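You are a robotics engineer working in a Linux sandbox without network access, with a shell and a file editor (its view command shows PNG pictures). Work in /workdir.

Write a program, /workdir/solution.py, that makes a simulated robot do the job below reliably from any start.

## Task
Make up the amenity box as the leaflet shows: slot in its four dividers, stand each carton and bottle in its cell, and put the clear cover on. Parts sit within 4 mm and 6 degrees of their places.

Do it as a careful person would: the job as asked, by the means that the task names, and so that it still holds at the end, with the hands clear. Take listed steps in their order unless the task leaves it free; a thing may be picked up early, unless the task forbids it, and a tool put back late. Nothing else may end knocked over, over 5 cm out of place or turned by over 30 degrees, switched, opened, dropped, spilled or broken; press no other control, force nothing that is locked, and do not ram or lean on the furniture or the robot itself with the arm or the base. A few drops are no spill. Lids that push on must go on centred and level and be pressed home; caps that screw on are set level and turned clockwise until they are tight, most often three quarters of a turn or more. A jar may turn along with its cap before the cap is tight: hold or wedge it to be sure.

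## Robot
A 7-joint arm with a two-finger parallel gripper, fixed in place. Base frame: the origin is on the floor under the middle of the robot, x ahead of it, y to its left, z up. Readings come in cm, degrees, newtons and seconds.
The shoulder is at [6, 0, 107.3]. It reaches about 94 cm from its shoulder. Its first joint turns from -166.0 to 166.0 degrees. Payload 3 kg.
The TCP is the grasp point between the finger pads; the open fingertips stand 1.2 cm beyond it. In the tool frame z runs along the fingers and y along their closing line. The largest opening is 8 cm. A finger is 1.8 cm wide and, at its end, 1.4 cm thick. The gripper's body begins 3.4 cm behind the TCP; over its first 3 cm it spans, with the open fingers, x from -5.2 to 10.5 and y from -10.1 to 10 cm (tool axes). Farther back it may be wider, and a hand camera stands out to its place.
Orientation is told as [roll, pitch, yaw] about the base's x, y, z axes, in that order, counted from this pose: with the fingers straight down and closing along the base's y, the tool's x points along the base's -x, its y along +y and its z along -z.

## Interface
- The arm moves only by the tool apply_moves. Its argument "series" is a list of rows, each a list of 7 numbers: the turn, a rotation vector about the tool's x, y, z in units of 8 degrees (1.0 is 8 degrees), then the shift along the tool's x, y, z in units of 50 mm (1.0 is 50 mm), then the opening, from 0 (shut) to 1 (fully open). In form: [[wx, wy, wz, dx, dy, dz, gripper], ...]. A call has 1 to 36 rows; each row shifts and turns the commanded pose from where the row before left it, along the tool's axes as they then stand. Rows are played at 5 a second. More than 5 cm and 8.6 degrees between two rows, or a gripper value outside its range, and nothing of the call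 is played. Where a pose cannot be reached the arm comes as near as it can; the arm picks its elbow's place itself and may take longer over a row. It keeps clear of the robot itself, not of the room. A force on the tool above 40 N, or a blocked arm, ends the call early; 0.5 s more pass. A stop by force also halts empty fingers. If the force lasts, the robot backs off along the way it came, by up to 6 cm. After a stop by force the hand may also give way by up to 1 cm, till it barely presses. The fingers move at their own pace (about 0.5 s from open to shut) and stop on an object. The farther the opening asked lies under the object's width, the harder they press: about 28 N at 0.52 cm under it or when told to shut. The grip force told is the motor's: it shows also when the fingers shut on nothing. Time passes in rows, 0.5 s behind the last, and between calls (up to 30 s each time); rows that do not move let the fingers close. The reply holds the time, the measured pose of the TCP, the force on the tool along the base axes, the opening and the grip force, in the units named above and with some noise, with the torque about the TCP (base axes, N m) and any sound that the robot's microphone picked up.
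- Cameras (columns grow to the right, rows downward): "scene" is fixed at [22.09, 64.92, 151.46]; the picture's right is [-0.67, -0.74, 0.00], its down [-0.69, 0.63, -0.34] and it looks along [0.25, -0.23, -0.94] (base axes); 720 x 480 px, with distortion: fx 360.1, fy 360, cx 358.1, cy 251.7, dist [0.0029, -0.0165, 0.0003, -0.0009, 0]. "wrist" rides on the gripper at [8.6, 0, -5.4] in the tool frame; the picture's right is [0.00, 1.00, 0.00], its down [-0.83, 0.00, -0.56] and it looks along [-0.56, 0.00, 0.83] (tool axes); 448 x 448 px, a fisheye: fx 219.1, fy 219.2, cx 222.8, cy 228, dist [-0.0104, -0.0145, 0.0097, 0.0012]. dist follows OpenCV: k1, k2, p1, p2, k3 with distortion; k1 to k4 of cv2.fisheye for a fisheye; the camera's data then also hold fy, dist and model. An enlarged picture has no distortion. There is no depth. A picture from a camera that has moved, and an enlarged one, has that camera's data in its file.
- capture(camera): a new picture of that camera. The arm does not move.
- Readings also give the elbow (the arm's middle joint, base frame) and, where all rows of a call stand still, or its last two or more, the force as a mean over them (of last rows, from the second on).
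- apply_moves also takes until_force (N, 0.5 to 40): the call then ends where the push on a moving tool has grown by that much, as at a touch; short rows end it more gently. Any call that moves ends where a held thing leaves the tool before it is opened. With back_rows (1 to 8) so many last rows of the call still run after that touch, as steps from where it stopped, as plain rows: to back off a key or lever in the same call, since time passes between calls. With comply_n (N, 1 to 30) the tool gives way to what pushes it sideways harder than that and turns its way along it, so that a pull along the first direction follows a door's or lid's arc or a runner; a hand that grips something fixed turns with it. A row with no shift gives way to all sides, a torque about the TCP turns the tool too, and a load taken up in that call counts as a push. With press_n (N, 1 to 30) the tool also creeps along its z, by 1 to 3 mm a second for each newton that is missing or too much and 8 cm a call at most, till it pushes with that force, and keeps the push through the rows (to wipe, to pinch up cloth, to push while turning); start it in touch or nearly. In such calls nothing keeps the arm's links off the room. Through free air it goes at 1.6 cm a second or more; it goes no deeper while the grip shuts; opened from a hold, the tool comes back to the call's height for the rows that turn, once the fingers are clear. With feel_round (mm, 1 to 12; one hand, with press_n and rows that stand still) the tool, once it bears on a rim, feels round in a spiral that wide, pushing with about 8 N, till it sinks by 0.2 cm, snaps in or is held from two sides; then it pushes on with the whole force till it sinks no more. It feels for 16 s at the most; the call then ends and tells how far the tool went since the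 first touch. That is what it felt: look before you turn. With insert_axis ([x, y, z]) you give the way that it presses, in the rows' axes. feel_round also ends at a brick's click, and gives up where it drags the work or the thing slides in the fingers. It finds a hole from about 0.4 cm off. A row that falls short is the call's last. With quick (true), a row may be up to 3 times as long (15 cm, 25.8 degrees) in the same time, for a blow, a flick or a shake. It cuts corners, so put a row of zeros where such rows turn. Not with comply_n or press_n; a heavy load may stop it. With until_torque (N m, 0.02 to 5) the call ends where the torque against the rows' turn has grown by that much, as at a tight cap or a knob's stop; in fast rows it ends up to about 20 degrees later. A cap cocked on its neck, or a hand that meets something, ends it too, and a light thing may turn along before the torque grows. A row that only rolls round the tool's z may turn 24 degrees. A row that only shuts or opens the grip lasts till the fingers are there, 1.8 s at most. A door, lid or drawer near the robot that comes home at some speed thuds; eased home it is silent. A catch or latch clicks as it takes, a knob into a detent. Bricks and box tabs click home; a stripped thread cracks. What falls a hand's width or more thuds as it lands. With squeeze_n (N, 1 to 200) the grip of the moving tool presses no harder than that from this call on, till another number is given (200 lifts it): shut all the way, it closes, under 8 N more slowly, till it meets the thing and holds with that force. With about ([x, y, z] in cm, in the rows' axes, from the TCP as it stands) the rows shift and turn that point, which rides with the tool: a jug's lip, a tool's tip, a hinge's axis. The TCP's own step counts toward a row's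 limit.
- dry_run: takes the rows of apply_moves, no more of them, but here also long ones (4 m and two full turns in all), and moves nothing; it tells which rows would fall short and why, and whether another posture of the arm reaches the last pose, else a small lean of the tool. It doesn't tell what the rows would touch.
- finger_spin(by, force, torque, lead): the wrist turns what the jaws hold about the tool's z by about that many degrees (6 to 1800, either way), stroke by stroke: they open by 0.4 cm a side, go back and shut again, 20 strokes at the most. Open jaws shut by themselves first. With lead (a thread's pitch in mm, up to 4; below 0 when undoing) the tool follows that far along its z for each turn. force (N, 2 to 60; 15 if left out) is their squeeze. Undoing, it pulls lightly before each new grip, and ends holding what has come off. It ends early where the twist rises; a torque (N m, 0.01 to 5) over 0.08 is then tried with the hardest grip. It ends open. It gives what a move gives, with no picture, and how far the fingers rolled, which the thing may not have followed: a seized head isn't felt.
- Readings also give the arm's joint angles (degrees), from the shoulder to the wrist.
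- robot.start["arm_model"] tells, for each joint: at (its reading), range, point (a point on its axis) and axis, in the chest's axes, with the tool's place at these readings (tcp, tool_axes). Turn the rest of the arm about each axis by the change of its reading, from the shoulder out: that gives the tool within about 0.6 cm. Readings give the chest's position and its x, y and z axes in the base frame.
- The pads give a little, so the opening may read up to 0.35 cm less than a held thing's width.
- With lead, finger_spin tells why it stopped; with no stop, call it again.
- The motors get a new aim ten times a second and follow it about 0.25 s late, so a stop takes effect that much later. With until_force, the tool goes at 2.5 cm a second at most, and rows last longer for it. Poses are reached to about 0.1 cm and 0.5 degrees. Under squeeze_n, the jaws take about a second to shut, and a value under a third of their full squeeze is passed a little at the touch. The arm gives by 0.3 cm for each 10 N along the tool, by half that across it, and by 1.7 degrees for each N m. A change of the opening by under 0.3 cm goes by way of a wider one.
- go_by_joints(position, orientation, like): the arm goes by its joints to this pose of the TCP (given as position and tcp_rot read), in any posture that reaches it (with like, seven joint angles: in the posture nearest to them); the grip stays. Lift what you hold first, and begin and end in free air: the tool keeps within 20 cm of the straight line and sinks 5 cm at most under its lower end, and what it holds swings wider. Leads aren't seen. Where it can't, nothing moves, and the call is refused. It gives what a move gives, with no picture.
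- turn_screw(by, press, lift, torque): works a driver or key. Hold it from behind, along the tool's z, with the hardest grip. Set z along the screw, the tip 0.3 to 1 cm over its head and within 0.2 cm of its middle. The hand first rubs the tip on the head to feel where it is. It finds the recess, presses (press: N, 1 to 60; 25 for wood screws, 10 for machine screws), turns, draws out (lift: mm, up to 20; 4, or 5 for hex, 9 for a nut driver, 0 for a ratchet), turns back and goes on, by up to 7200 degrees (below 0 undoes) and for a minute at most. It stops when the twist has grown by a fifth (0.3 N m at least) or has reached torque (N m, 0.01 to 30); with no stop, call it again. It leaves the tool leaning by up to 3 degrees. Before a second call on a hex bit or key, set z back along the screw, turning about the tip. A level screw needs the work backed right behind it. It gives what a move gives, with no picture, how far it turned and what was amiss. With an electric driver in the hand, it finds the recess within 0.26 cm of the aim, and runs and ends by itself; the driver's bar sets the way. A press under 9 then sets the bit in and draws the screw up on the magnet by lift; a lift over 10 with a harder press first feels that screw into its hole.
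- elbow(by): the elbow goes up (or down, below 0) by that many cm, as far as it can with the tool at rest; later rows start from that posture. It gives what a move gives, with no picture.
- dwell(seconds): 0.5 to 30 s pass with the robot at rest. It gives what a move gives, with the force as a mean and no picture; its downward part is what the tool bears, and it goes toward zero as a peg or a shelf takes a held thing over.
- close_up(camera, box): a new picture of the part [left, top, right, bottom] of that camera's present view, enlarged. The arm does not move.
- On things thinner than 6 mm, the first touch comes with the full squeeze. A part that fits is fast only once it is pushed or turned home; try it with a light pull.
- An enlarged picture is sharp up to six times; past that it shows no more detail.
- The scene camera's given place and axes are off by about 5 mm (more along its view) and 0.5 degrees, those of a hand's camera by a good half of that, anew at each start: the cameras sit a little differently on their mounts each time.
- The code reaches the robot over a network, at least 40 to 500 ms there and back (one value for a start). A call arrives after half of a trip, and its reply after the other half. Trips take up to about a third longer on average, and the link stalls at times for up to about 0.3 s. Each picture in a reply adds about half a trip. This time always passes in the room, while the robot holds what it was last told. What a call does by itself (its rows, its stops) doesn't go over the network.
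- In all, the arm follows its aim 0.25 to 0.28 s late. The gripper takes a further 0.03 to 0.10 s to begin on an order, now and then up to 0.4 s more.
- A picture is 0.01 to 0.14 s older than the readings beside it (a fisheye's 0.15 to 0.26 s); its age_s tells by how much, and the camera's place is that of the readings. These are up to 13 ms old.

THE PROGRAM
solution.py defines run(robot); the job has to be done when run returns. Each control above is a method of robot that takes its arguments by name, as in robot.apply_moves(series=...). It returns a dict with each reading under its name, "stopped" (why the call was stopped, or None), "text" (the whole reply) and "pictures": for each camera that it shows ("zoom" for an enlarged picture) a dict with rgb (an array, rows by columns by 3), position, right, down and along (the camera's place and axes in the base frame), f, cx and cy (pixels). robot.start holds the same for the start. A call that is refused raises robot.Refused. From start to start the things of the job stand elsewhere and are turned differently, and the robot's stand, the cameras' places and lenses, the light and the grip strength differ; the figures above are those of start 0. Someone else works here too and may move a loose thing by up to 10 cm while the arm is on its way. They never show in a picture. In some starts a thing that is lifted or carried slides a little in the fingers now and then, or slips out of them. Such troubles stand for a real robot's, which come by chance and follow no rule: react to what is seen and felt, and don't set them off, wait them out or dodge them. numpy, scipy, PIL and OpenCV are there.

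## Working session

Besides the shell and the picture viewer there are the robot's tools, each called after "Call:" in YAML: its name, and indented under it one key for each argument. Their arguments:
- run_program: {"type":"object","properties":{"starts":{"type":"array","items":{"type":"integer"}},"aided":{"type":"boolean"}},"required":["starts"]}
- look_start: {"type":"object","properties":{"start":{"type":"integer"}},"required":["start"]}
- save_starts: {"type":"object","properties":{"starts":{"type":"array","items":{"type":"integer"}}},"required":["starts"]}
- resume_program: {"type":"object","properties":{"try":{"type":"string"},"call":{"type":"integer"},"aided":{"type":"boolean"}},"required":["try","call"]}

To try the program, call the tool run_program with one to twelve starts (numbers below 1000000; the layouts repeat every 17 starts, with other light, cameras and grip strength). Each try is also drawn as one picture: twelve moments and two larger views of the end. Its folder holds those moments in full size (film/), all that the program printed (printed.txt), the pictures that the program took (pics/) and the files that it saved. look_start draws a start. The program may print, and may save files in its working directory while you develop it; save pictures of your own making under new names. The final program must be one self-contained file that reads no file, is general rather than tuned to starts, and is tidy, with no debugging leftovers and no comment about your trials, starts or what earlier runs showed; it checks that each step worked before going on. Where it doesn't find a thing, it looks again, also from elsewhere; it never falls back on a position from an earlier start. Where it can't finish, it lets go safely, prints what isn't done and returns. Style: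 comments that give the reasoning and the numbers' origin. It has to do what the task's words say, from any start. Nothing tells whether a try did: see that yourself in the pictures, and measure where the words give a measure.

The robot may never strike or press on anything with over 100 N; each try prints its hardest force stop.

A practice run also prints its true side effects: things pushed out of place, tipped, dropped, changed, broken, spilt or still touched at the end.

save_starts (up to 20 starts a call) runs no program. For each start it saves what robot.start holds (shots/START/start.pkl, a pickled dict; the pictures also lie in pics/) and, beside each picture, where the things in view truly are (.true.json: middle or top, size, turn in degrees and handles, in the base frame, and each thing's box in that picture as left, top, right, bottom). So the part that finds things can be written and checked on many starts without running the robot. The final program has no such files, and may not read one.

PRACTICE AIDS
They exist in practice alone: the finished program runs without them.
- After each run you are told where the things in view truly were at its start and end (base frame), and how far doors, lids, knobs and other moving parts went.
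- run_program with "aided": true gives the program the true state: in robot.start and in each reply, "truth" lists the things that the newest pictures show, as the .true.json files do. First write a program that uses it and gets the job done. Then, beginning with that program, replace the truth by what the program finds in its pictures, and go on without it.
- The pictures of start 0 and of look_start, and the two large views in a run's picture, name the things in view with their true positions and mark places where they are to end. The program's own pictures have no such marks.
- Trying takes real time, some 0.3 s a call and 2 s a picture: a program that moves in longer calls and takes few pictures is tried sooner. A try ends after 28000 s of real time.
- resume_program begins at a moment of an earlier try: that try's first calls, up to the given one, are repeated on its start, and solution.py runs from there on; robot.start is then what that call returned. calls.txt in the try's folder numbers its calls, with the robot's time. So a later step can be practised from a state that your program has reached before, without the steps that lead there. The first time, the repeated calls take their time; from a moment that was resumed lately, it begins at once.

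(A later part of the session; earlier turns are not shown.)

View /workdir/dev/a.png

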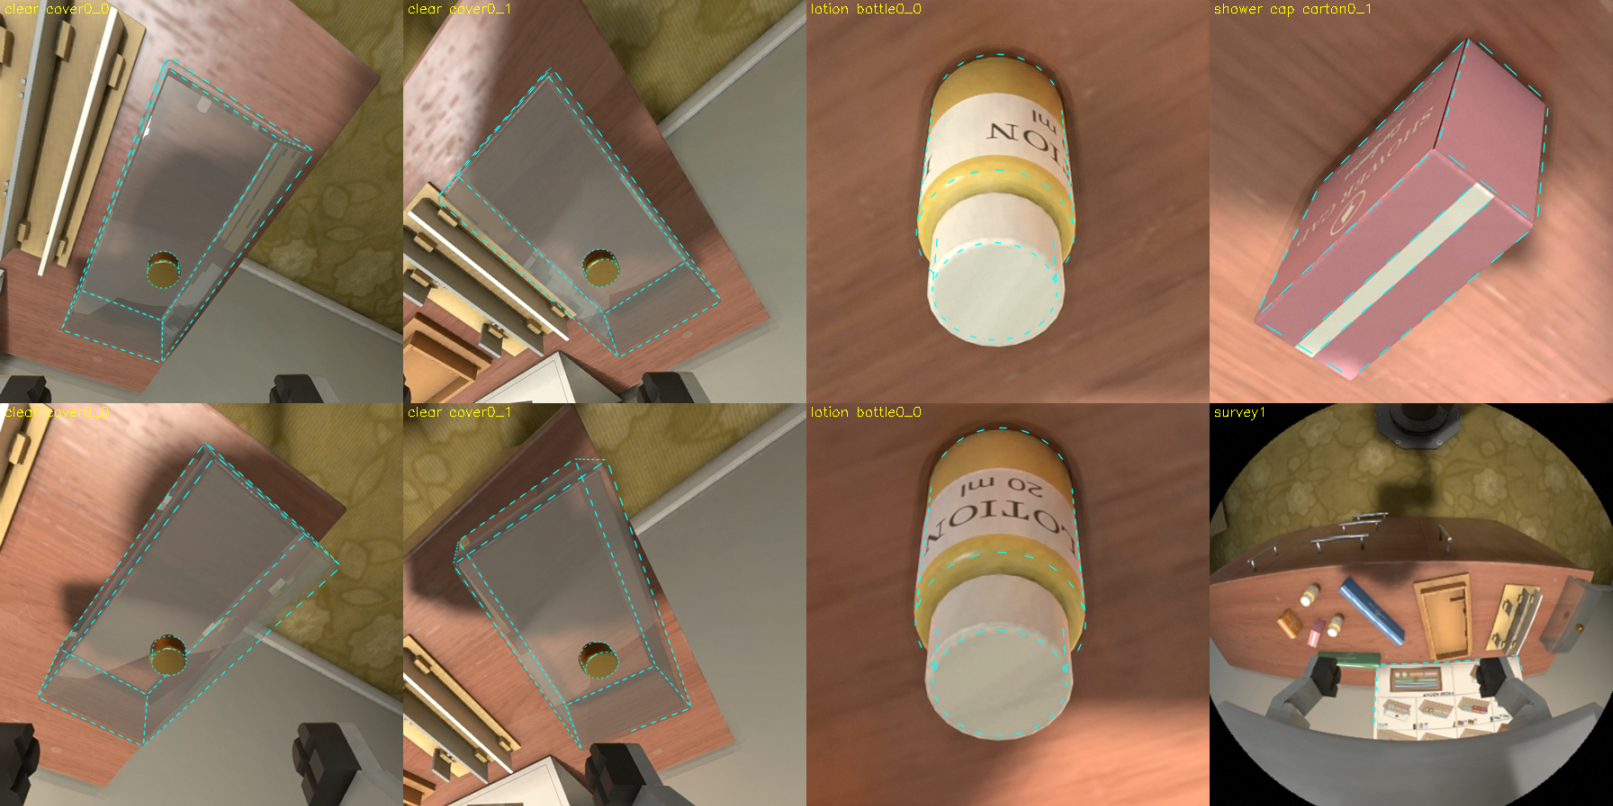

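```bash
cd /workdir && ls -la src dev && cat src/10_geometry.py src/20_shape.py src/25_parts.py
```

```text
dev:
total 9656
drwxr-xr-x 2 agent agent    4096 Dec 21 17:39 .
drwxr-xr-x 9 agent agent    4096 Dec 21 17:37 ..
-rw-r--r-- 1 agent agent 1741056 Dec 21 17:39 a.png
-rw-r--r-- 1 agent agent     905 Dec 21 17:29 box.pkl
-rw-r--r-- 1 agent agent     929 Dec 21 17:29 box2.pkl
-rwxr-xr-x 1 agent agent     300 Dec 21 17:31 build.sh
-rw-r--r-- 1 agent agent     391 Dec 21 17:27 lib.py
-rw-r--r-- 1 agent agent    1432 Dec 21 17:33 m1.py
-rw-r--r-- 1 agent agent    2730 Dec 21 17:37 m2.py
-rw-r--r-- 1 agent agent    2916 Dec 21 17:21 mini.py
-rw-r--r-- 1 agent agent    3913 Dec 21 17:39 model.py
-rw-r--r-- 1 agent agent     608 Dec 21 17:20 mont.py
-rw-r--r-- 1 agent agent    1397 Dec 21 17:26 ortho.py
-rw-r--r-- 1 agent agent     938 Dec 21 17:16 ov.py
-rw-r--r-- 1 agent agent 2792374 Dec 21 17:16 ov0.png
-rw-r--r-- 1 agent agent 2927345 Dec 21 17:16 ov1.png
-rw-r--r-- 1 agent agent 2338078 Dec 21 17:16 ov2.png
-rw-r--r-- 1 agent agent     564 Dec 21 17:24 sh.py
-rw-r--r-- 1 agent agent     775 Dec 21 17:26 t1.py
-rw-r--r-- 1 agent agent     698 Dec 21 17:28 t2.py
-rw-r--r-- 1 agent agent    1093 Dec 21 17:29 t3.py
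-rw-r--r-- 1 agent agent     959 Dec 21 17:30 t4.py
-rw-r--r-- 1 agent agent     250 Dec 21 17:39 t5.py
-rw-r--r-- 1 agent agent     755 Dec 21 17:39 t6.py

src:
total 44
drwxr-xr-x 2 agent agent 4096 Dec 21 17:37 .
drwxr-xr-x 9 agent agent 4096 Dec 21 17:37 ..
-rw-r--r-- 1 agent agent 2080 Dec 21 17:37 10_geometry.py
-rw-r--r-- 1 agent agent 6473 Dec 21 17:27 20_shape.py
-rw-r--r-- 1 agent agent 3507 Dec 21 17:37 25_parts.py
-rw-r--r-- 1 agent agent 8307 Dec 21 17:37 30_view.py
-rw-r--r-- 1 agent agent 6535 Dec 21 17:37 40_arm.py
import functools
import itertools

import cv2
import numpy as np
from scipy import ndimage
from scipy.spatial.transform import Rotation

# ----------------------------------------------------------------------------------------------
# Poses: 4x4 matrices, lengths in cm, angles in degrees unless a name says otherwise.
# ----------------------------------------------------------------------------------------------

X, Y, Z = np.eye(3)


def pose(position=(0, 0, 0), axes=None):
    T = np.eye(4)
    T[:3, 3] = position
    if axes is not None:
        T[:3, :3] = axes
    return T


def shift(x=0.0, y=0.0, z=0.0):
    return pose((x, y, z))


def turn(axis, degrees):
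    return pose(axes=Rotation.from_rotvec(np.radians(degrees) * np.asarray(axis, float)).as_matrix())


def twist(v):
    """The pose for a shift v[:3] and a rotation vector v[3:] (radians)."""
    return pose(v[:3], cv2.Rodrigues(np.asarray(v[3:], float))[0])


def untwist(T):
    return np.r_[T[:3, 3], Rotation.from_matrix(T[:3, :3]).as_rotvec()]


def inverse(T):
    return pose(-T[:3, :3].T @ T[:3, 3], T[:3, :3].T)


def apply(T, points):
    return np.asarray(points, float) @ T[:3, :3].T + T[:3, 3]


def unit(v):
    return v / np.maximum(np.linalg.norm(v, axis=-1, keepdims=True), 1e-9)


def wrap(degrees, period=360.0):
    return (degrees + period / 2) % period - period / 2


def heading(v):
    return float(np.degrees(np.arctan2(v[1], v[0])))


def angle(a, b):
    return float(np.degrees(np.arccos(np.clip(unit(np.asarray(a, float)) @ unit(np.asarray(b, float)), -1, 1))))


def gap(A, B):
    """Distance and angle between two poses."""
    v = untwist(inverse(A) @ B)
    return float(np.linalg.norm(v[:3])), float(np.degrees(np.linalg.norm(v[3:])))


def between(A, B, share):
    """The pose that far along the straight line and the shortest turn from A to B."""
    return A @ twist(share * untwist(inverse(A) @ B))


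def spread(*axes):
    """All combinations of the given values, one to a row."""
    return np.stack(np.meshgrid(*axes, indexing="ij"), -1).reshape(-1, len(axes))
# ----------------------------------------------------------------------------------------------
# Shapes: solids made of blocks and of cylinders on their z axis, with sample points on the edges.
# ----------------------------------------------------------------------------------------------

ROUNDING = 0.05  # radius of the parts' edges, as measured in close-ups


def block(x, y, z):
    """A block from three ranges; a single number stands for a width centred on zero."""
    return np.array([(-v / 2, v / 2) if np.isscalar(v) else sorted(v) for v in (x, y, z)], float).T


class Shape:
    def __init__(self, blocks=(), cylinders=(), stripes=(), clear=False, floor=None, pitch=0.9):
        """cylinders: (radius, bottom, top); stripes: printed rectangles, as blocks without height;
        clear: the blocks hide nothing; floor: edges at this height are left out, since the contact
        shadow blurs them."""
        self.blocks = np.array(blocks, float).reshape(-1, 2, 3)
        self.cylinders = list(cylinders)
        self.clear = clear
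        round_hulls = [block(2 * r, 2 * r, (z0, z1)) for r, z0, z1 in cylinders]
        self.hulls = np.array(list(self.blocks) + round_hulls)
        self.low, self.high = self.hulls[:, 0].min(0), self.hulls[:, 1].max(0)
        self.middle, self.size = (self.low + self.high) / 2, self.high - self.low
        self.corners = spread(*zip(self.low, self.high))
        rows = [row for b in self.blocks for row in self._block_edges(b, pitch)]
        rows += [row for c in cylinders for row in self._rims(*c)]
        rows = [r for r in rows if self._exposed(r[0], r[2], r[3]) and (floor is None or r[0][2] > floor + 0.01)]
        for low, high in stripes:
            for y in (low[1], high[1]):
                rows += [(np.array([x, y, high[2]]), X, Z, Z, half) for x, half in self._cuts(low[0], high[0], pitch)]
        self.point, self.tangent, self.face_a, self.face_b, self.half = map(np.array, zip(*rows))

    @staticmethod
    def _cuts(start, end, pitch):
        """Middles and half lengths of the pieces of an edge; its rounded ends are left out."""
        start, end = start + 0.08, end - 0.08
        n = max(1, round((end - start) / pitch))
        half = (end - start) / n / 2
        return [(start + (2 * i + 1) * half, half) for i in range(n)]

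    def _block_edges(self, limits, pitch):
        for along in range(3):
            a, b = (along + 1) % 3, (along + 2) % 3
            for i, j in itertools.product((0, 1), repeat=2):
                for place, half in self._cuts(*limits[:, along], pitch):
                    p = np.zeros(3)
                    p[[along, a, b]] = place, limits[i, a], limits[j, b]
                    yield p, np.eye(3)[along], np.eye(3)[a] * (2 * i - 1), np.eye(3)[b] * (2 * j - 1), half

    @staticmethod
    def _rims(radius, bottom, top, n=20):
        for a in np.arange(n) * 2 * np.pi / n:
            out = np.array([np.cos(a), np.sin(a), 0])
            for z, sign in ((bottom, -1), (top, 1)):
                yield radius * out + z * Z, np.cross(Z, out), out, sign * Z, 0.1 * radius

    def _exposed(self, p, a, b):
        """False for an edge that lies against another solid of the shape."""
        return not self.contains(p + 0.03 * np.array([a + b, a - b, b - a])).any()

    def contains(self, points, margin=0.0):
        p = points[:, None]
        inside = ((p > self.blocks[:, 0] - margin) & (p < self.blocks[:, 1] + margin)).all(2).any(1)
        for r, z0, z1 in self.cylinders:
            inside |= ((np.hypot(points[:, 0], points[:, 1]) < r + margin)
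                       & (points[:, 2] > z0 - margin) & (points[:, 2] < z1 + margin))
        return inside

    def hides(self, eye, points, margin):
        """Which points lie behind the shape, grown by margin, as seen from eye (all in its frame)."""
        ray = points - eye
        ray = np.where(np.abs(ray) < 1e-9, 1e-9, ray)
        hidden = np.zeros(len(points), bool)
        if len(self.blocks) and not self.clear:
            t0 = (self.blocks[:, 0] - margin - eye) / ray[:, None]
            t1 = (self.blocks[:, 1] + margin - eye) / ray[:, None]
            enter, leave = np.minimum(t0, t1).max(2), np.maximum(t0, t1).min(2)
            hidden |= ((enter < leave) & (enter < 1) & (leave > 0)).any(1)
        for r, z0, z1 in self.cylinders:
            a, b = (ray[:, :2] ** 2).sum(1), ray[:, :2] @ eye[:2]
            root = np.sqrt(np.maximum(b * b - a * (eye[:2] @ eye[:2] - (r + margin) ** 2), 0))
            t0, t1 = (z0 - margin - eye[2]) / ray[:, 2], (z1 + margin - eye[2]) / ray[:, 2]
            enter = np.maximum((-b - root) / a, np.minimum(t0, t1))
            leave = np.minimum((-b + root) / a, np.maximum(t0, t1))
            hidden |= (enter < leave) & (enter < 1) & (leave > 0)
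        return hidden

    def edges(self, eye):
        """Points, tangents and half lengths of the edge pieces that show from eye, and their numbers."""
        sight = unit(eye - self.point)
        see_a, see_b = (sight * self.face_a).sum(1), (sight * self.face_b).sum(1)
        # A rounded edge shows as a crease halfway round its fillet, or as an outline where the sight grazes it.
        middle = unit(self.face_a + self.face_b)
        graze = unit(np.cross(self.tangent, sight))
        graze *= np.sign((graze * middle).sum(1))[:, None]
        bulge = np.where(((see_a > 0) & (see_b > 0))[:, None], middle, graze)
        printed = (self.face_a * self.face_b).sum(1) > 0.5
        point = self.point + ROUNDING * (bulge - self.face_a - self.face_b) * ~printed[:, None]
        index = np.flatnonzero(self.clear | (np.maximum(see_a, see_b) > 0.1))
        point, tangent, half = [point[index]], [self.tangent[index]], [self.half[index]]
        reach = np.hypot(eye[0], eye[1])
        for r, z0, z1 in self.cylinders:
            if reach > 1.2 * r:
                for sign, (z, h) in itertools.product((1, -1), self._cuts(z0, z1, 0.4)):
                    a = np.arctan2(eye[1], eye[0]) + sign * np.arccos(r / reach)
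                    point.append([[r * np.cos(a), r * np.sin(a), z]])
                    tangent.append([Z])
                    half.append([h])
        point, tangent, half = np.concatenate(point), np.concatenate(tangent), np.concatenate(half)
        index = np.r_[index, np.full(len(point) - len(index), -1)]
        shown = ~self.hides(eye, point, -ROUNDING * 0.9)
        return point[shown], tangent[shown], half[shown], index[shown]
# ----------------------------------------------------------------------------------------------
# The kit. Sizes were measured by fitting blocks to close-ups from many sides. Each part's frame
# has its origin under its middle, x along its length and z up.
# ----------------------------------------------------------------------------------------------

FLOOR, RIM = 1.0, 3.4  # heights of the box's floor and of its walls
INNER_X, INNER_Y = 9.6, 4.0  # half its inner length and width; the front, with the short cells, is -y
PLAIN_Y, GROOVED_Y = 1.73, -0.72  # slots of the long dividers
SHORT_XS = (-3.65, 3.05)  # slots of the short dividers
PARTITION_X = 6.5  # the low fixed wall between the bottles
SLOT, RIB = 0.47, 0.31  # width of a slot; width and depth of the ribs that form it
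SHEET, SHEET_HEIGHT = 0.4, 3.2  # thickness and height of the dividers
RACK_FLOOR = 0.6
TIP = 1.2  # how far the fingertips stand beyond the TCP


def rib_pair(middle):
    return [(middle + s * SLOT / 2, middle + s * (SLOT / 2 + RIB)) for s in (1, -1)]


def box_shape():
    up = (FLOOR, RIM)
    blocks = [block(22.9, 11.25, (0, FLOOR)), block((PARTITION_X - 0.15, PARTITION_X + 0.15), (-INNER_Y, -1.05), (FLOOR, 2.6))]
    for s in (1, -1):
        blocks.append(block(2 * INNER_X + 1.0, (s * INNER_Y, s * (INNER_Y + 0.5)), up))
        blocks.append(block((s * INNER_X, s * (INNER_X + 0.5)), 2 * INNER_Y, up))
        blocks += [block((s * INNER_X, s * (INNER_X - 0.3)), y, up) for y in rib_pair(PLAIN_Y) + rib_pair(GROOVED_Y)]
    blocks += [block(x, (-INNER_Y, 0.3 - INNER_Y), up) for middle in SHORT_XS for x in rib_pair(middle)]
    return Shape(blocks, floor=0)


def divider_shape(length, grooves=()):
    up = (0, SHEET_HEIGHT)
    ribs = [block(x, (-SHEET / 2 - 0.3, -SHEET / 2), up) for middle in grooves for x in rib_pair(middle)]
    return Shape([block(length, SHEET, up)] + ribs, pitch=0.6)


def carton_shape(length, width, height):
    return Shape([block(length, width, (0, height))], stripes=[block(length, 0.42, (height, height))], pitch=0.7)


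BOX = box_shape()
PLAIN, GROOVED, SHORT = divider_shape(19.12), divider_shape(19.12, SHORT_XS), divider_shape(3.0)
DENTAL, SHOWER_CAP, SEWING_KIT = carton_shape(18.3, 1.8, 4.0), carton_shape(5.5, 2.3, 4.6), carton_shape(6.1, 2.3, 4.6)
BOTTLE = Shape(cylinders=[(1.3, 0, 4.4), (0.95, 4.4, 5.9)])
COVER = Shape([block(21.2, 10.0, (0, 6.4))], [(0.6, 6.4, 7.4), (1.1, 7.4, 8.8)], clear=True)
RACK = Shape([block(20.0, 10.0, (0, RACK_FLOOR))], floor=0)
# An A3 board; its frame has the origin in the middle of its lower edge, z up the face and y into it.
LEAFLET = Shape([block(42.0, (0, 0.3), (0, 29.7))], pitch=3.0)
LEAFLET_LEAN = 15.0


def hand_blocks(opening):
    """The hand in the tool's frame: the sizes given for it, the fingers' taper and the wrist as pictures show them."""
    blocks = [block((-3.2, 3.2), 20.2, (-10.0, -3.4)), block((-5.2, 10.5), 5.0, (-10.0, -3.4)),
              block((6.0, 12.0), 5.0, (-10.0, -4.6)), block(11.0, 11.0, (-30.0, -10.0))]
    for s in (1, -1):
        pad = s * opening / 2
        blocks += [block(1.8, (pad, pad + s * 1.4), (-0.6, TIP)), block(2.1, (pad + s * 0.3, pad + s * 2.6), (-3.4, -0.6))]
    return np.array(blocks)


@functools.lru_cache(maxsize=None)
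def hand_shape(opening):
    """What of the hand stands in its own camera's way: all but the camera's arm and the wrist."""
    blocks = hand_blocks(opening)
    return Shape([block((-3.2, 2.4), 20.2, (-10.0, -3.4)), *blocks[4:]], pitch=50)
```

```bash
cd /workdir && cat src/30_view.py src/40_arm.py
```

```text
# ----------------------------------------------------------------------------------------------
# Pictures, and the fit of a shape's edges to them.
# ----------------------------------------------------------------------------------------------


class Mount:
    """How a camera truly sits, relative to the place and axes that it reports."""

    def __init__(self):
        self.fix = np.eye(4)


class View:
    def __init__(self, picture, mount, hand=None, opening=None):
        """hand, opening: the tool's pose and the jaws' width, for a picture from the wrist."""
        self.rgb, self.mount, self.hand, self.opening = picture["rgb"], mount, hand, opening
        axes = np.array([picture["right"], picture["down"], picture["along"]]).T
        self.told = pose(picture["position"], Rotation.from_matrix(axes).as_matrix())
        self.focal = np.array([picture["f"], picture.get("fy", picture["f"])], float)
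        self.centre = np.array([picture["cx"], picture["cy"]], float)
        self.model = picture.get("model")
        self.dist = np.asarray(picture.get("dist", ()), float)
        self.size = np.array(self.rgb.shape[1::-1])
        # In logarithms an edge is as strong in the hand's shadow as in the light; 12 tames dark grain.
        self.log = cv2.GaussianBlur(np.log(self.rgb.astype(np.float32) + 12), (0, 0), 0.7)

    @property
    def pose(self):
        return self.told @ self.mount.fix

    def pixels(self, points):
        """Pixels of points given in the camera's frame."""
        xy, z = points[..., :2], points[..., 2:]
        if self.model == "fisheye":
            r = np.maximum(np.linalg.norm(xy, axis=-1, keepdims=True), 1e-9)
            a = np.minimum(np.arctan2(r, z), 1.5)
            xy = xy / r * a * np.polyval(np.r_[self.dist[::-1], 1], a * a)
        else:
            xy = xy / np.maximum(z, 1e-3)
            if self.model:
                k1, k2, p1, p2, k3 = self.dist
                r2 = np.minimum((xy ** 2).sum(-1, keepdims=True), 3.0)  # the polynomial folds back farther out
                xy = (xy * (1 + r2 * (k1 + r2 * (k2 + r2 * k3))) + r2 * [p2, p1]
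                      + 2 * xy * (xy @ [p2, p1])[..., None])
        return xy * self.focal + self.centre

    def project(self, points):
        return self.pixels(apply(inverse(self.pose), points))

    def inside(self, pixels, border=2):
        ok = ((pixels >= border) & (pixels <= self.size - 1 - border)).all(-1)
        if self.model == "fisheye":  # the lens's picture is a disc that just fits the frame
            ok &= np.linalg.norm(pixels - self.size / 2, axis=-1) < self.size[0] / 2 - border
        return ok

    def sample(self, image, pixels):
        flat = pixels.reshape(-1, 2).astype(np.float32)
        # remap takes no more than 32766 rows or columns
        grid = np.resize(flat, (-(-len(flat) // 512), 512, 2))
        out = cv2.remap(image, grid, None, cv2.INTER_LINEAR, borderMode=cv2.BORDER_REPLICATE)
        return out.reshape((-1,) + image.shape[2:])[:len(flat)].reshape(pixels.shape[:-1] + image.shape[2:])

    def shows(self, points, others=(), margin=0.1):
        """Which points are in the picture, and behind neither the hand nor the other (shape, pose) pairs."""
        eye = self.pose[:3, 3]
        ok = self.inside(self.project(points))
        solids = list(others)
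        if self.hand is not None:
            solids.append((hand_shape(round(self.opening, 1)), self.hand))
        for shape, T in solids:
            back = inverse(T)
            ok[ok] = ~shape.hides(apply(back, eye), apply(back, points[ok]), margin)
        return ok


class Track:
    """The edges found in one view within reach (cm) of where a shape at pose T would show its own."""

    STEPS = 4  # candidate edges kept for each piece

    def __init__(self, view, shape, T, reach, others=()):
        self.view = view
        to_camera = inverse(view.pose) @ T
        point, tangent, half, index = shape.edges(inverse(to_camera)[:3, 3])
        shown = view.shows(apply(T, point), others, 0.1 + reach / 4)
        ends = [view.pixels(apply(to_camera, point + s * half[:, None] * tangent)) for s in (-1, 1)]
        length = np.linalg.norm(ends[1] - ends[0], axis=1)
        shown &= length > 1.0
        self.point, self.index, self.count = point[shown], index[shown], int(shown.sum())
        if not self.count:
            return
        along = (ends[1] - ends[0])[shown]
        self.normal = unit(along[:, ::-1] * [1, -1])
        seen = apply(to_camera, self.point)
        middle = view.pixels(seen)
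        self.base = (middle * self.normal).sum(1)
        self.scale = view.focal[0] / np.maximum(np.linalg.norm(seen, axis=1) if view.model else seen[:, 2], 1)
        # Profiles across each piece, averaged along it against the grain.
        self.span = int(np.clip(reach * np.median(self.scale), 3, 70)) + 2
        across = np.arange(-self.span, self.span + 1)
        grid = (middle[:, None, None] + across[:, None, None] * self.normal[:, None, None]
                + np.linspace(-0.4, 0.4, 5)[:, None] * along[:, None, None])
        slope = np.gradient(view.sample(view.log, grid).mean(2), axis=1)
        strength = np.linalg.norm(slope, axis=2) * view.inside(grid[:, :, 2])
        left, mid, right = strength[:, :-2], strength[:, 1:-1], strength[:, 2:]
        peak = np.where((mid > left) & (mid >= right) & (left * right > 0), mid, 0)
        offset = across[1:-1] + 0.5 * (left - right) / np.minimum(left - 2 * mid + right, -1e-9)
        # 0.03 a pixel is about the weakest true edge (a wall's top against its side); grain stays under 0.01.
        self.ridge = peak ** 2 / (peak ** 2 + 0.03 ** 2)
        best = np.argsort(-peak, axis=1)[:, :self.STEPS]
        self.found = self.base[:, None] + np.take_along_axis(offset, best, 1)
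        self.weight = np.take_along_axis(self.ridge * np.sqrt(peak / (peak.max(1, keepdims=True) + 1e-9)), best, 1)

    def across(self, to_camera):
        return (self.view.pixels(apply(to_camera, self.point)) * self.normal).sum(-1)

    def misses(self, across, blur):
        """How far (pixels) each piece is from the edges within about blur (cm), how sure that is, and
        the spread that its miss is judged by."""
        sigma = np.hypot(blur * self.scale, 0.6)
        miss = self.found - across[:, None]
        like = self.weight * np.exp(-0.5 * (miss / sigma[:, None]) ** 2)
        total = like.sum(1)
        return (like * miss).sum(1) / (total + 1e-9), total / (total + 0.15), sigma

    def votes(self, to_cameras, blur):
        """For many candidate poses at once, the summed strength of the edges that the pieces fall on."""
        seen = np.einsum("kij,nj->kni", to_cameras[:, :3, :3], self.point) + to_cameras[:, None, :3, 3]
        place = (self.view.pixels(seen) * self.normal).sum(-1) - self.base + self.span - 1
        width = max(1.0, blur * np.median(self.scale))
        ridge = ndimage.grey_dilation(self.ridge, size=(1, 2 * int(width) + 1))
        ridge = np.pad(ndimage.gaussian_filter1d(ridge, width / 2, axis=1), ((0, 0), (1, 1)))
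        return ridge[np.arange(self.count), np.clip(np.rint(place).astype(int) + 1, 0, ridge.shape[1] - 1)].sum(1)


def adjust(tracks, placer, prior, blurs, start=None):
    """Gauss-Newton for the parameters x under which the tracks' edges fit; placer(x) gives each track's
    shape-to-camera pose. prior is the spread of x about zero. The edges are matched ever more narrowly,
    by blurs (cm). Returns x, its covariance and the share of the pieces that found an edge."""
    prior = np.asarray(prior, float)
    x = np.zeros(len(prior)) if start is None else np.array(start, float)

    def predict(values):
        return [t.across(T) for t, T in zip(tracks, placer(values))]

    at = np.concatenate(predict(x))
    slopes = np.stack([(np.concatenate(predict(x + 1e-4 * e)) - at) / 1e-4 for e in np.eye(len(x))], 1)
    for blur in np.repeat(blurs, 3):
        miss, sure, sigma = map(np.concatenate, zip(*[t.misses(a, blur) for t, a in zip(tracks, predict(x))]))
        weighted = slopes * (sure / sigma ** 2)[:, None]
        information = weighted.T @ slopes + np.diag(prior ** -2)
        x += np.linalg.solve(information, weighted.T @ miss - x / prior ** 2)
    return x, np.linalg.inv(information), float(sure.mean())
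# ----------------------------------------------------------------------------------------------
# The arm: reach, clearance and moves.
# ----------------------------------------------------------------------------------------------

DOWN = np.diag([-1.0, 1.0, -1.0])  # the tool's axes at orientation [0, 0, 0]
FULL_OPENING = 8.0
# From the arm model: the wrist lies 20.7 behind the TCP and 8.8 off the tool's axis, and gets
# 71.9 from the shoulder; 0.9 of that is kept back, since a straight elbow steers badly.
WRIST_BACK, WRIST_ASIDE, MAX_STRETCH = 20.7, 8.8, 71.0
SPIN_RANGE = (-112.0, 202.0)  # the last joint's range less 7 degrees, as the hand's yaw against the arm's heading


class Trouble(Exception):
    """A step did not work out; the caller looks again and decides."""


def tool_pose(position, yaw, lean=(0, 0, 0)):
    """Fingers down with the camera looking toward the heading yaw, then leaned by a rotation vector (degrees)."""
    return pose(position, Rotation.from_rotvec(lean, degrees=True).as_matrix() @ turn(Z, yaw)[:3, :3] @ DOWN)


def yaw_and_lean(T):
    """The inverse of tool_pose."""
    lean = unit(np.cross(-Z, T[:3, 2])) * angle(-Z, T[:3, 2])
    return heading(Rotation.from_rotvec(-lean, degrees=True).apply(-T[:3, 0])), lean


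def solid_blocks(blocks, poses):
    """Middles, axes and half sizes of the blocks at each of the poses."""
    poses = np.reshape(poses, (-1, 4, 4))
    middles = np.einsum("kij,nj->kni", poses[:, :3, :3], blocks.mean(1)) + poses[:, None, :3, 3]
    halves = (blocks[:, 1] - blocks[:, 0]) / 2
    return middles.reshape(-1, 3), np.repeat(poses[:, :3, :3], len(blocks), 0), np.tile(halves, (len(poses), 1))


def clearance(blocks, poses, obstacles):
    """The least gap (at most 5 cm) between the blocks, at any of the poses, and the (blocks, pose) obstacles.
    It is the widest separation along the 15 axes that can part two blocks, so it never overstates."""
    if not obstacles:
        return 5.0
    ma, ra, ha = solid_blocks(blocks, poses)
    mb, rb, hb = map(np.concatenate, zip(*[solid_blocks(*o) for o in obstacles]))
    extent_a, extent_b = np.einsum("nij,nj->ni", np.abs(ra), ha), np.einsum("nij,nj->ni", np.abs(rb), hb)
    i, j = np.nonzero((np.abs(ma[:, None] - mb) - extent_a[:, None] - extent_b).max(2) < 5)
    if not len(i):
        return 5.0
    a, b = ra[i].transpose(0, 2, 1), rb[j].transpose(0, 2, 1)
    axes = np.concatenate([a, b, unit(np.cross(a[:, :, None], b[:, None]).reshape(-1, 9, 3) + 1e-7)], 1)
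    apart = (np.abs(axes @ (ma[i] - mb[j])[..., None]) - np.abs(axes @ ra[i]) @ ha[i][..., None]
             - np.abs(axes @ rb[j]) @ hb[j][..., None])
    return float(min(5.0, apart.max(1).min()))


class Arm:
    def __init__(self, robot):
        self.robot = robot
        self.shoulder = np.array(robot.start["chest position"]) + robot.start["arm_model"]["point"][0]
        self.grip = float(np.clip(robot.start["gripper_width"] / FULL_OPENING, 0, 1))
        self.take(robot.start)

    def take(self, reply):
        self.reply = reply
        self.at = pose(reply["position"], Rotation.from_euler("xyz", reply["tcp_rot"], degrees=True).as_matrix() @ DOWN)
        self.opening = reply["gripper_width"]
        self.force = np.array(reply.get("mean force", reply["contact_force"]), float)
        return reply

    # Where the hand can be.

    def polar(self, point):
        """Distance and heading from the shoulder's axis."""
        v = np.asarray(point)[:2] - self.shoulder[:2]
        return float(np.linalg.norm(v)), heading(v)

    def around(self, radius, bearing, z):
        return np.r_[self.shoulder[:2] + radius * turn(Z, bearing)[:2, 0], z]

    def stretch(self, T):
        """How far the wrist has to be from the shoulder, at the least."""
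        x, y, z = apply(inverse(T), self.shoulder)
        return float(np.hypot(np.hypot(x, y) - WRIST_ASIDE, z + WRIST_BACK))

    def spin(self, T):
        middle = np.mean(SPIN_RANGE)
        return middle + wrap(yaw_and_lean(T)[0] - self.polar(T[:3, 3])[1] - middle)

    def reaches(self, T):
        return 25.0 < self.stretch(T) < MAX_STRETCH and SPIN_RANGE[0] < self.spin(T) < SPIN_RANGE[1]

    def swing(self, A, B):
        """Poses from A to B round the shoulder, with the hand spinning the way that its last joint allows."""
        ends = np.array([[*self.polar(T[:3, 3]), T[2, 3], self.spin(T), *yaw_and_lean(T)[1]] for T in (A, B)])
        change = ends[1] - ends[0]
        n = int(max(gap(A, B)[0] / 3.5, abs(change[3] + change[1]) / 7.5, np.linalg.norm(change[4:]) / 5)) + 1
        return [tool_pose(self.around(r, bearing, z), bearing + spin, lean)
                for r, bearing, z, spin, *lean in ends[0] + np.linspace(0, 1, n + 1)[1:, None] * change]

    # Moves.

    def rows(self, path, step, sweep=8.0):
        """Rows from the measured pose through the poses of path, by at most step cm and sweep degrees,
        each with the pose that it leads to."""
        rows, last = [], self.at
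        for goal in path:
            distance, degrees = gap(last, goal)
            n = max(1, int(np.ceil(max(distance / step, degrees / sweep))))
            stops = [between(last, goal, i / n) for i in range(n + 1)]
            for A, B in zip(stops, stops[1:]):
                v = untwist(inverse(A) @ B)
                rows.append(([*(np.degrees(v[3:]) / 8).tolist(), *(v[:3] / 5).tolist(), self.grip], B))
            last = goal
        return rows

    def still(self, n):
        return [[0.0] * 6 + [self.grip]] * n

    def play(self, rows, **options):
        return self.take(self.robot.apply_moves(series=rows, **options))

    def follow(self, path, step=4.0, rest=0, **options):
        """Moves through the poses and rests for that many rows. False if a stop ended it; a row that
        merely falls short is no stop, so the arrival is checked too."""
        while len(path):
            rows = self.rows(path, step)
            now, later = rows[:32], rows[32:]
            if self.play([row for row, _ in now] + self.still(0 if later else rest), **options)["stopped"]:
                return False
            distance, degrees = gap(self.at, now[-1][1])
            if distance > 0.8 or degrees > 3:
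                raise Trouble(f"the arm ended {distance:.1f} cm and {degrees:.0f} degrees from its aim")
            path = [T for _, T in later]
        return True

    def set_opening(self, width, **options):
        self.grip = float(np.clip(width / FULL_OPENING, 0, 1))
        self.play(self.still(1), **options)
```

```bash
cd /workdir && cat dev/lib.py dev/model.py dev/sh.py dev/mont.py dev/m2.py dev/build.sh
```

```text
import glob,sys,pickle,json
sys.path.insert(0,'/workdir/dev')
for _f in sorted(glob.glob('/workdir/src/*.py')):
    exec(compile(open(_f).read(),_f,'exec'))
from mont import mont
np.set_printoptions(precision=3,suppress=True,linewidth=170)
def bright(rgb):
    im=rgb[:,:,::-1].astype(np.float32)
    return np.clip((im/max(np.percentile(im,99.5),60))**.8*250,0,255).astype(np.uint8).copy()
from lib import *
from mini import rpy
def load(path,pred,mount):
    L=pickle.load(open(path,'rb')); V=[]
    for s in L:
        if pred(s['tag']):
            v=View(s,mount,pose(s['tcp'],rpy(s['rot'])),s['width']); v.tag=s['tag']; V.append(v)
    return V
def draw(v,items,k=1,tr=None):
    im=bright(v.rgb)
    if k!=1: im=cv2.resize(im,None,fx=k,fy=k,interpolation=cv2.INTER_CUBIC)
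    for shape,T in items:
        p,t,h,i=shape.edges(apply(inverse(T),v.pose[:3,3]))
        ok=v.shows(apply(T,p),[o for o in items if o[1] is not T])
        a=(v.project(apply(T,p-.5*h[:,None]*t))+.5)*k-.5; b=(v.project(apply(T,p+.5*h[:,None]*t))+.5)*k-.5
        for x,y in zip(a[ok],b[ok]): cv2.line(im,tuple(np.rint(x*16).astype(int)),tuple(np.rint(y*16).astype(int)),(255,255,0),1,cv2.LINE_AA,4)
    cv2.putText(im,getattr(v,'tag',''),(4,14),0,.5,(0,255,255),1)
    return im
def fit_dims(V,make,dims,T,mount,free,sched,fit_cam=True,pose_prior=(1,1,.3,1e-6,1e-6,.05),others=(),dp=.2):
    dims=dict(dims)
    for reach,blurs in sched:
        sh=make(dims); tr=[Track(v,sh,T,reach,others) for v in V]; tr=[t for t in tr if t.count]
        # point derivatives
        D=[]
        for k in free:
            d=dict(dims); d[k]+=1e-4; s2=make(d); assert len(s2.point)==len(sh.point),k
            dd=[]
            for t in tr:
                eye=apply(inverse(T),t.view.pose[:3,3]); p2,_,_,i2=s2.edges(eye)
                j=np.argmin(np.linalg.norm(t.point[:,None]-p2[None],axis=2),1); g=(p2[j]-t.point)/1e-4
                g[np.abs(g).max(1)>5]=0; dd.append(g)
            D.append(dd)
        P0=[t.point.copy() for t in tr]; fix=mount.fix.copy()
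        def placer(x):
            for j,t in enumerate(tr): t.point=P0[j]+sum(x[12+i]*D[i][j] for i in range(len(free)))
            F=inverse(fix@twist(x[6:12])); B=T@twist(x[:6])
            return [F@inverse(t.view.told)@B for t in tr]
        c=1 if fit_cam else 1e-6
        x,cov,share=adjust(tr,placer,[*pose_prior,.5*c,.5*c,.5*c,.01*c,.01*c,.01*c]+[dp]*len(free),blurs)
        res=[t.misses(t.across(M),blurs[-1]) for t,M in zip(tr,placer(x))]
        rms=np.sqrt(sum((r[1]*(r[0]/t.scale)**2).sum() for r,t in zip(res,tr))/sum(r[1].sum() for r in res))
        T=T@twist(x[:6]); mount.fix=fix@twist(x[6:12])
        for i,k in enumerate(free): dims[k]+=x[12+i]
        u=untwist(mount.fix)
        print(f'share {share:.2f} rms {rms:.4f} T',T[:3,3],round(heading(T[:3,0]),2),'fix',u[:3],np.degrees(u[3:]))
    if free: print({k:(round(float(dims[k]),3),round(float(np.sqrt(cov[12+i,12+i])),3)) for i,k in enumerate(free)})
    return dims,T
def make_box(d):
    il,iw,w,f,h=d['il'],d['iw'],d['w'],d['f'],d['h']
    B=[block(d['L'],d['W'],(0,f))]
    for s in (1,-1):
        B.append(block(il+2*w,(s*iw/2,s*(iw/2+w)),(f,h)))
        B.append(block((s*il/2,s*(il/2+w)),iw,(f,h)))
        for y in (d['y1'],d['y2']):
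            for q in (1,-1): B.append(block((s*il/2,s*(il/2-d['rd'])),(y+q*d['g']/2,y+q*(d['g']/2+d['rw'])),(f,d['rh'])))
    for x in (d['x1'],d['x2']):
        for q in (1,-1): B.append(block((x+q*d['g']/2,x+q*(d['g']/2+d['rw'])),(-iw/2,-iw/2+d['rd']),(f,d['rh'])))
    B.append(block((d['px']-d['pw']/2,d['px']+d['pw']/2),(-iw/2,d['py']),(f,d['ph'])))
    return Shape(B,floor=0)
fr=lambda t:shift(*t['centre'][:2],80)@turn(Z,t['yaw'])
def data(s,run='009'):
    d=glob.glob(f'/workdir/runs/{run}_start{s}')[0]; m=Mount()
    V=load(d+'/shots.pkl',lambda t:t!='scene',m); tr=pickle.load(open(d+'/truth.pkl','rb'))
    return m,{v.tag:v for v in V},lambda n:[t for t in tr if t['name']==n]
def calib(m,V,by,quiet=True):
    import io,contextlib
    with contextlib.redirect_stdout(io.StringIO() if quiet else sys.stdout):
        return fit_dims([V[f'box{k}'] for k in range(3)],lambda d:BOX,{},fr(by('amenity box')[0]),m,[],[(1.0,[.5,.3]),(.8,[.3,.2]),(.5,[.2,.1]),(.3,[.1,.05]),(.2,[.03,.02])],pose_prior=(.1,.1,1e-3,1e-6,1e-6,.02))[1]
import sys,pickle,cv2,numpy as np
from mont import mont
L=pickle.load(open(sys.argv[1],'rb'))
if len(sys.argv)==2: print([(i,s['tag']) for i,s in enumerate(L)]); sys.exit()
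ims=[]
for a in sys.argv[4:]:
    for i,s in enumerate(L):
        if s['tag']==a or str(i)==a:
            im=s['rgb'][:,:,::-1].astype(np.float32); im=np.clip((im/max(np.percentile(im,99.5),60))**.8*250,0,255).astype(np.uint8).copy()
            cv2.putText(im,f"{i} {s['tag']}",(4,14),0,.5,(0,255,255),1); ims.append(im)
mont(ims,int(sys.argv[2]),'/workdir/dev/a.png',float(sys.argv[3]))
import sys,cv2,numpy as np
def mont(ims,cols,out,scale=1):
    ims=[cv2.imread(i) if isinstance(i,str) else i for i in ims]
    h=max(i.shape[0] for i in ims); w=max(i.shape[1] for i in ims)
    rows=(len(ims)+cols-1)//cols
    M=np.zeros((rows*h,cols*w,3),np.uint8)
    for k,i in enumerate(ims): M[k//cols*h:k//cols*h+i.shape[0],k%cols*w:k%cols*w+i.shape[1]]=i
    if scale!=1: M=cv2.resize(M,None,fx=scale,fy=scale,interpolation=cv2.INTER_AREA if scale<1 else cv2.INTER_CUBIC)
    cv2.imwrite(out,M)
if __name__=='__main__':
    mont(sys.argv[3:],int(sys.argv[1]),'/workdir/dev/a.png',float(sys.argv[2]))
import pickle
def run(robot):
    np.set_printoptions(precision=2,suppress=True,linewidth=170)
    a=Arm(robot); log=[]; truth={}
    def note(r):
        n={}
        for t in r.get('truth',[]):
            for k,o in truth.items():
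                if o['name']==t['name'] and np.linalg.norm(np.array(o['centre'])-t['centre'])<1: break
            else: truth[len(truth)]=t
    note(robot.start)
    w0=View(robot.start['pictures']['wrist'],Mount()); mount=inverse(a.at)@w0.told
    def keep(p,tag,r):
        note(r); log.append(dict(p,tag=tag,tcp=a.reply['position'],rot=a.reply['tcp_rot'],width=a.opening,truth=r.get('truth')))
    def full(tag):
        r=robot.capture(camera='wrist'); keep(r['pictures']['wrist'],tag,r)
    def crop(box,tag):
        r=robot.close_up(camera='wrist',box=[float(v) for v in box]); keep(r['pictures']['zoom'],tag,r)
    def zoom(P,tag):
        uv=np.clip(w0.pixels(apply(inverse(a.at@mount),P)),30,418); crop([*uv.min(0)-6,*uv.max(0)+6],tag)
    def go(G,z=None):
        A=a.at; z=max(A[2,3],G[2,3],z or 0)
        path=[shift(z=z-A[2,3])@A]+a.swing(shift(z=z-A[2,3])@A,shift(z=z-G[2,3])@G)+[G]
        a.follow(path,rest=2)
    fr=lambda t:shift(*t['centre'][:2],80)@turn(Z,t['yaw'])
    by=lambda n:[t for t in truth.values() if t['name']==n]
    B=fr(by('amenity box')[0]); b0=a.polar(B[:3,3])[1]
    keep(robot.start['pictures']['scene'],'scene',robot.start)
    for k,d in enumerate((-35,-7,21)):
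        go(tool_pose(a.around(52,b0+d,110),b0+d)); full(f'survey{k}'); crop([104,74,344,300],f'surveyzoom{k}')
    for k,(sp,h) in enumerate(((0,16),(85,16),(-85,16))):
        p=a.around(a.polar(B[:3,3])[0]-3,b0,80+h); go(tool_pose(p,b0+sp)); zoom(apply(B,BOX.corners),f'box{k}')
    crop([140,250,310,400],'fingers8')
    a.set_opening(2); crop([180,270,266,356],'fingers2'); a.set_opening(8)
    S={'divider rack':RACK,'clear cover':COVER,'dental kit carton':DENTAL,'shower cap carton':SHOWER_CAP,'sewing kit carton':SEWING_KIT,'lotion bottle':BOTTLE}
    for n,sh in S.items():
        for j,t in enumerate(by(n)):
            T=fr(t)@(turn(Z,90) if n=='divider rack' else np.eye(4)); r,b=a.polar(T[:3,3])
            for k,sp in enumerate((0,-70 if n in('divider rack','clear cover') else 70)):
                if k and n not in('divider rack','clear cover') and (j or 'sew' in n): continue
                h=sh.high[2]+(11 if sh.size[0]>10 else 7)+(3 if n=='divider rack' else 0)
                go(tool_pose(a.around(min(r-(4 if k else 1),76 if k==0 else 72),b,80+h),b+sp),96)
                zoom(apply(T,sh.corners),f'{n}{j}_{k}')
                if k==0: full(f'full {n}{j}')
    pickle.dump(log,open('shots.pkl','wb')); pickle.dump(list(truth.values()),open('truth.pkl','wb'))
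#!/bin/bash
# usage: build.sh [extra files appended after the sources]
cd /workdir
python3 - "$@" <<'P'
import sys,glob
parts=[open(f).read().strip('\n') for f in sorted(glob.glob('src/*.py'))+sys.argv[1:]]
open('solution.py','w').write('\n\n\n'.join(parts)+'\n')
P
python3 -m py_compile solution.py
```

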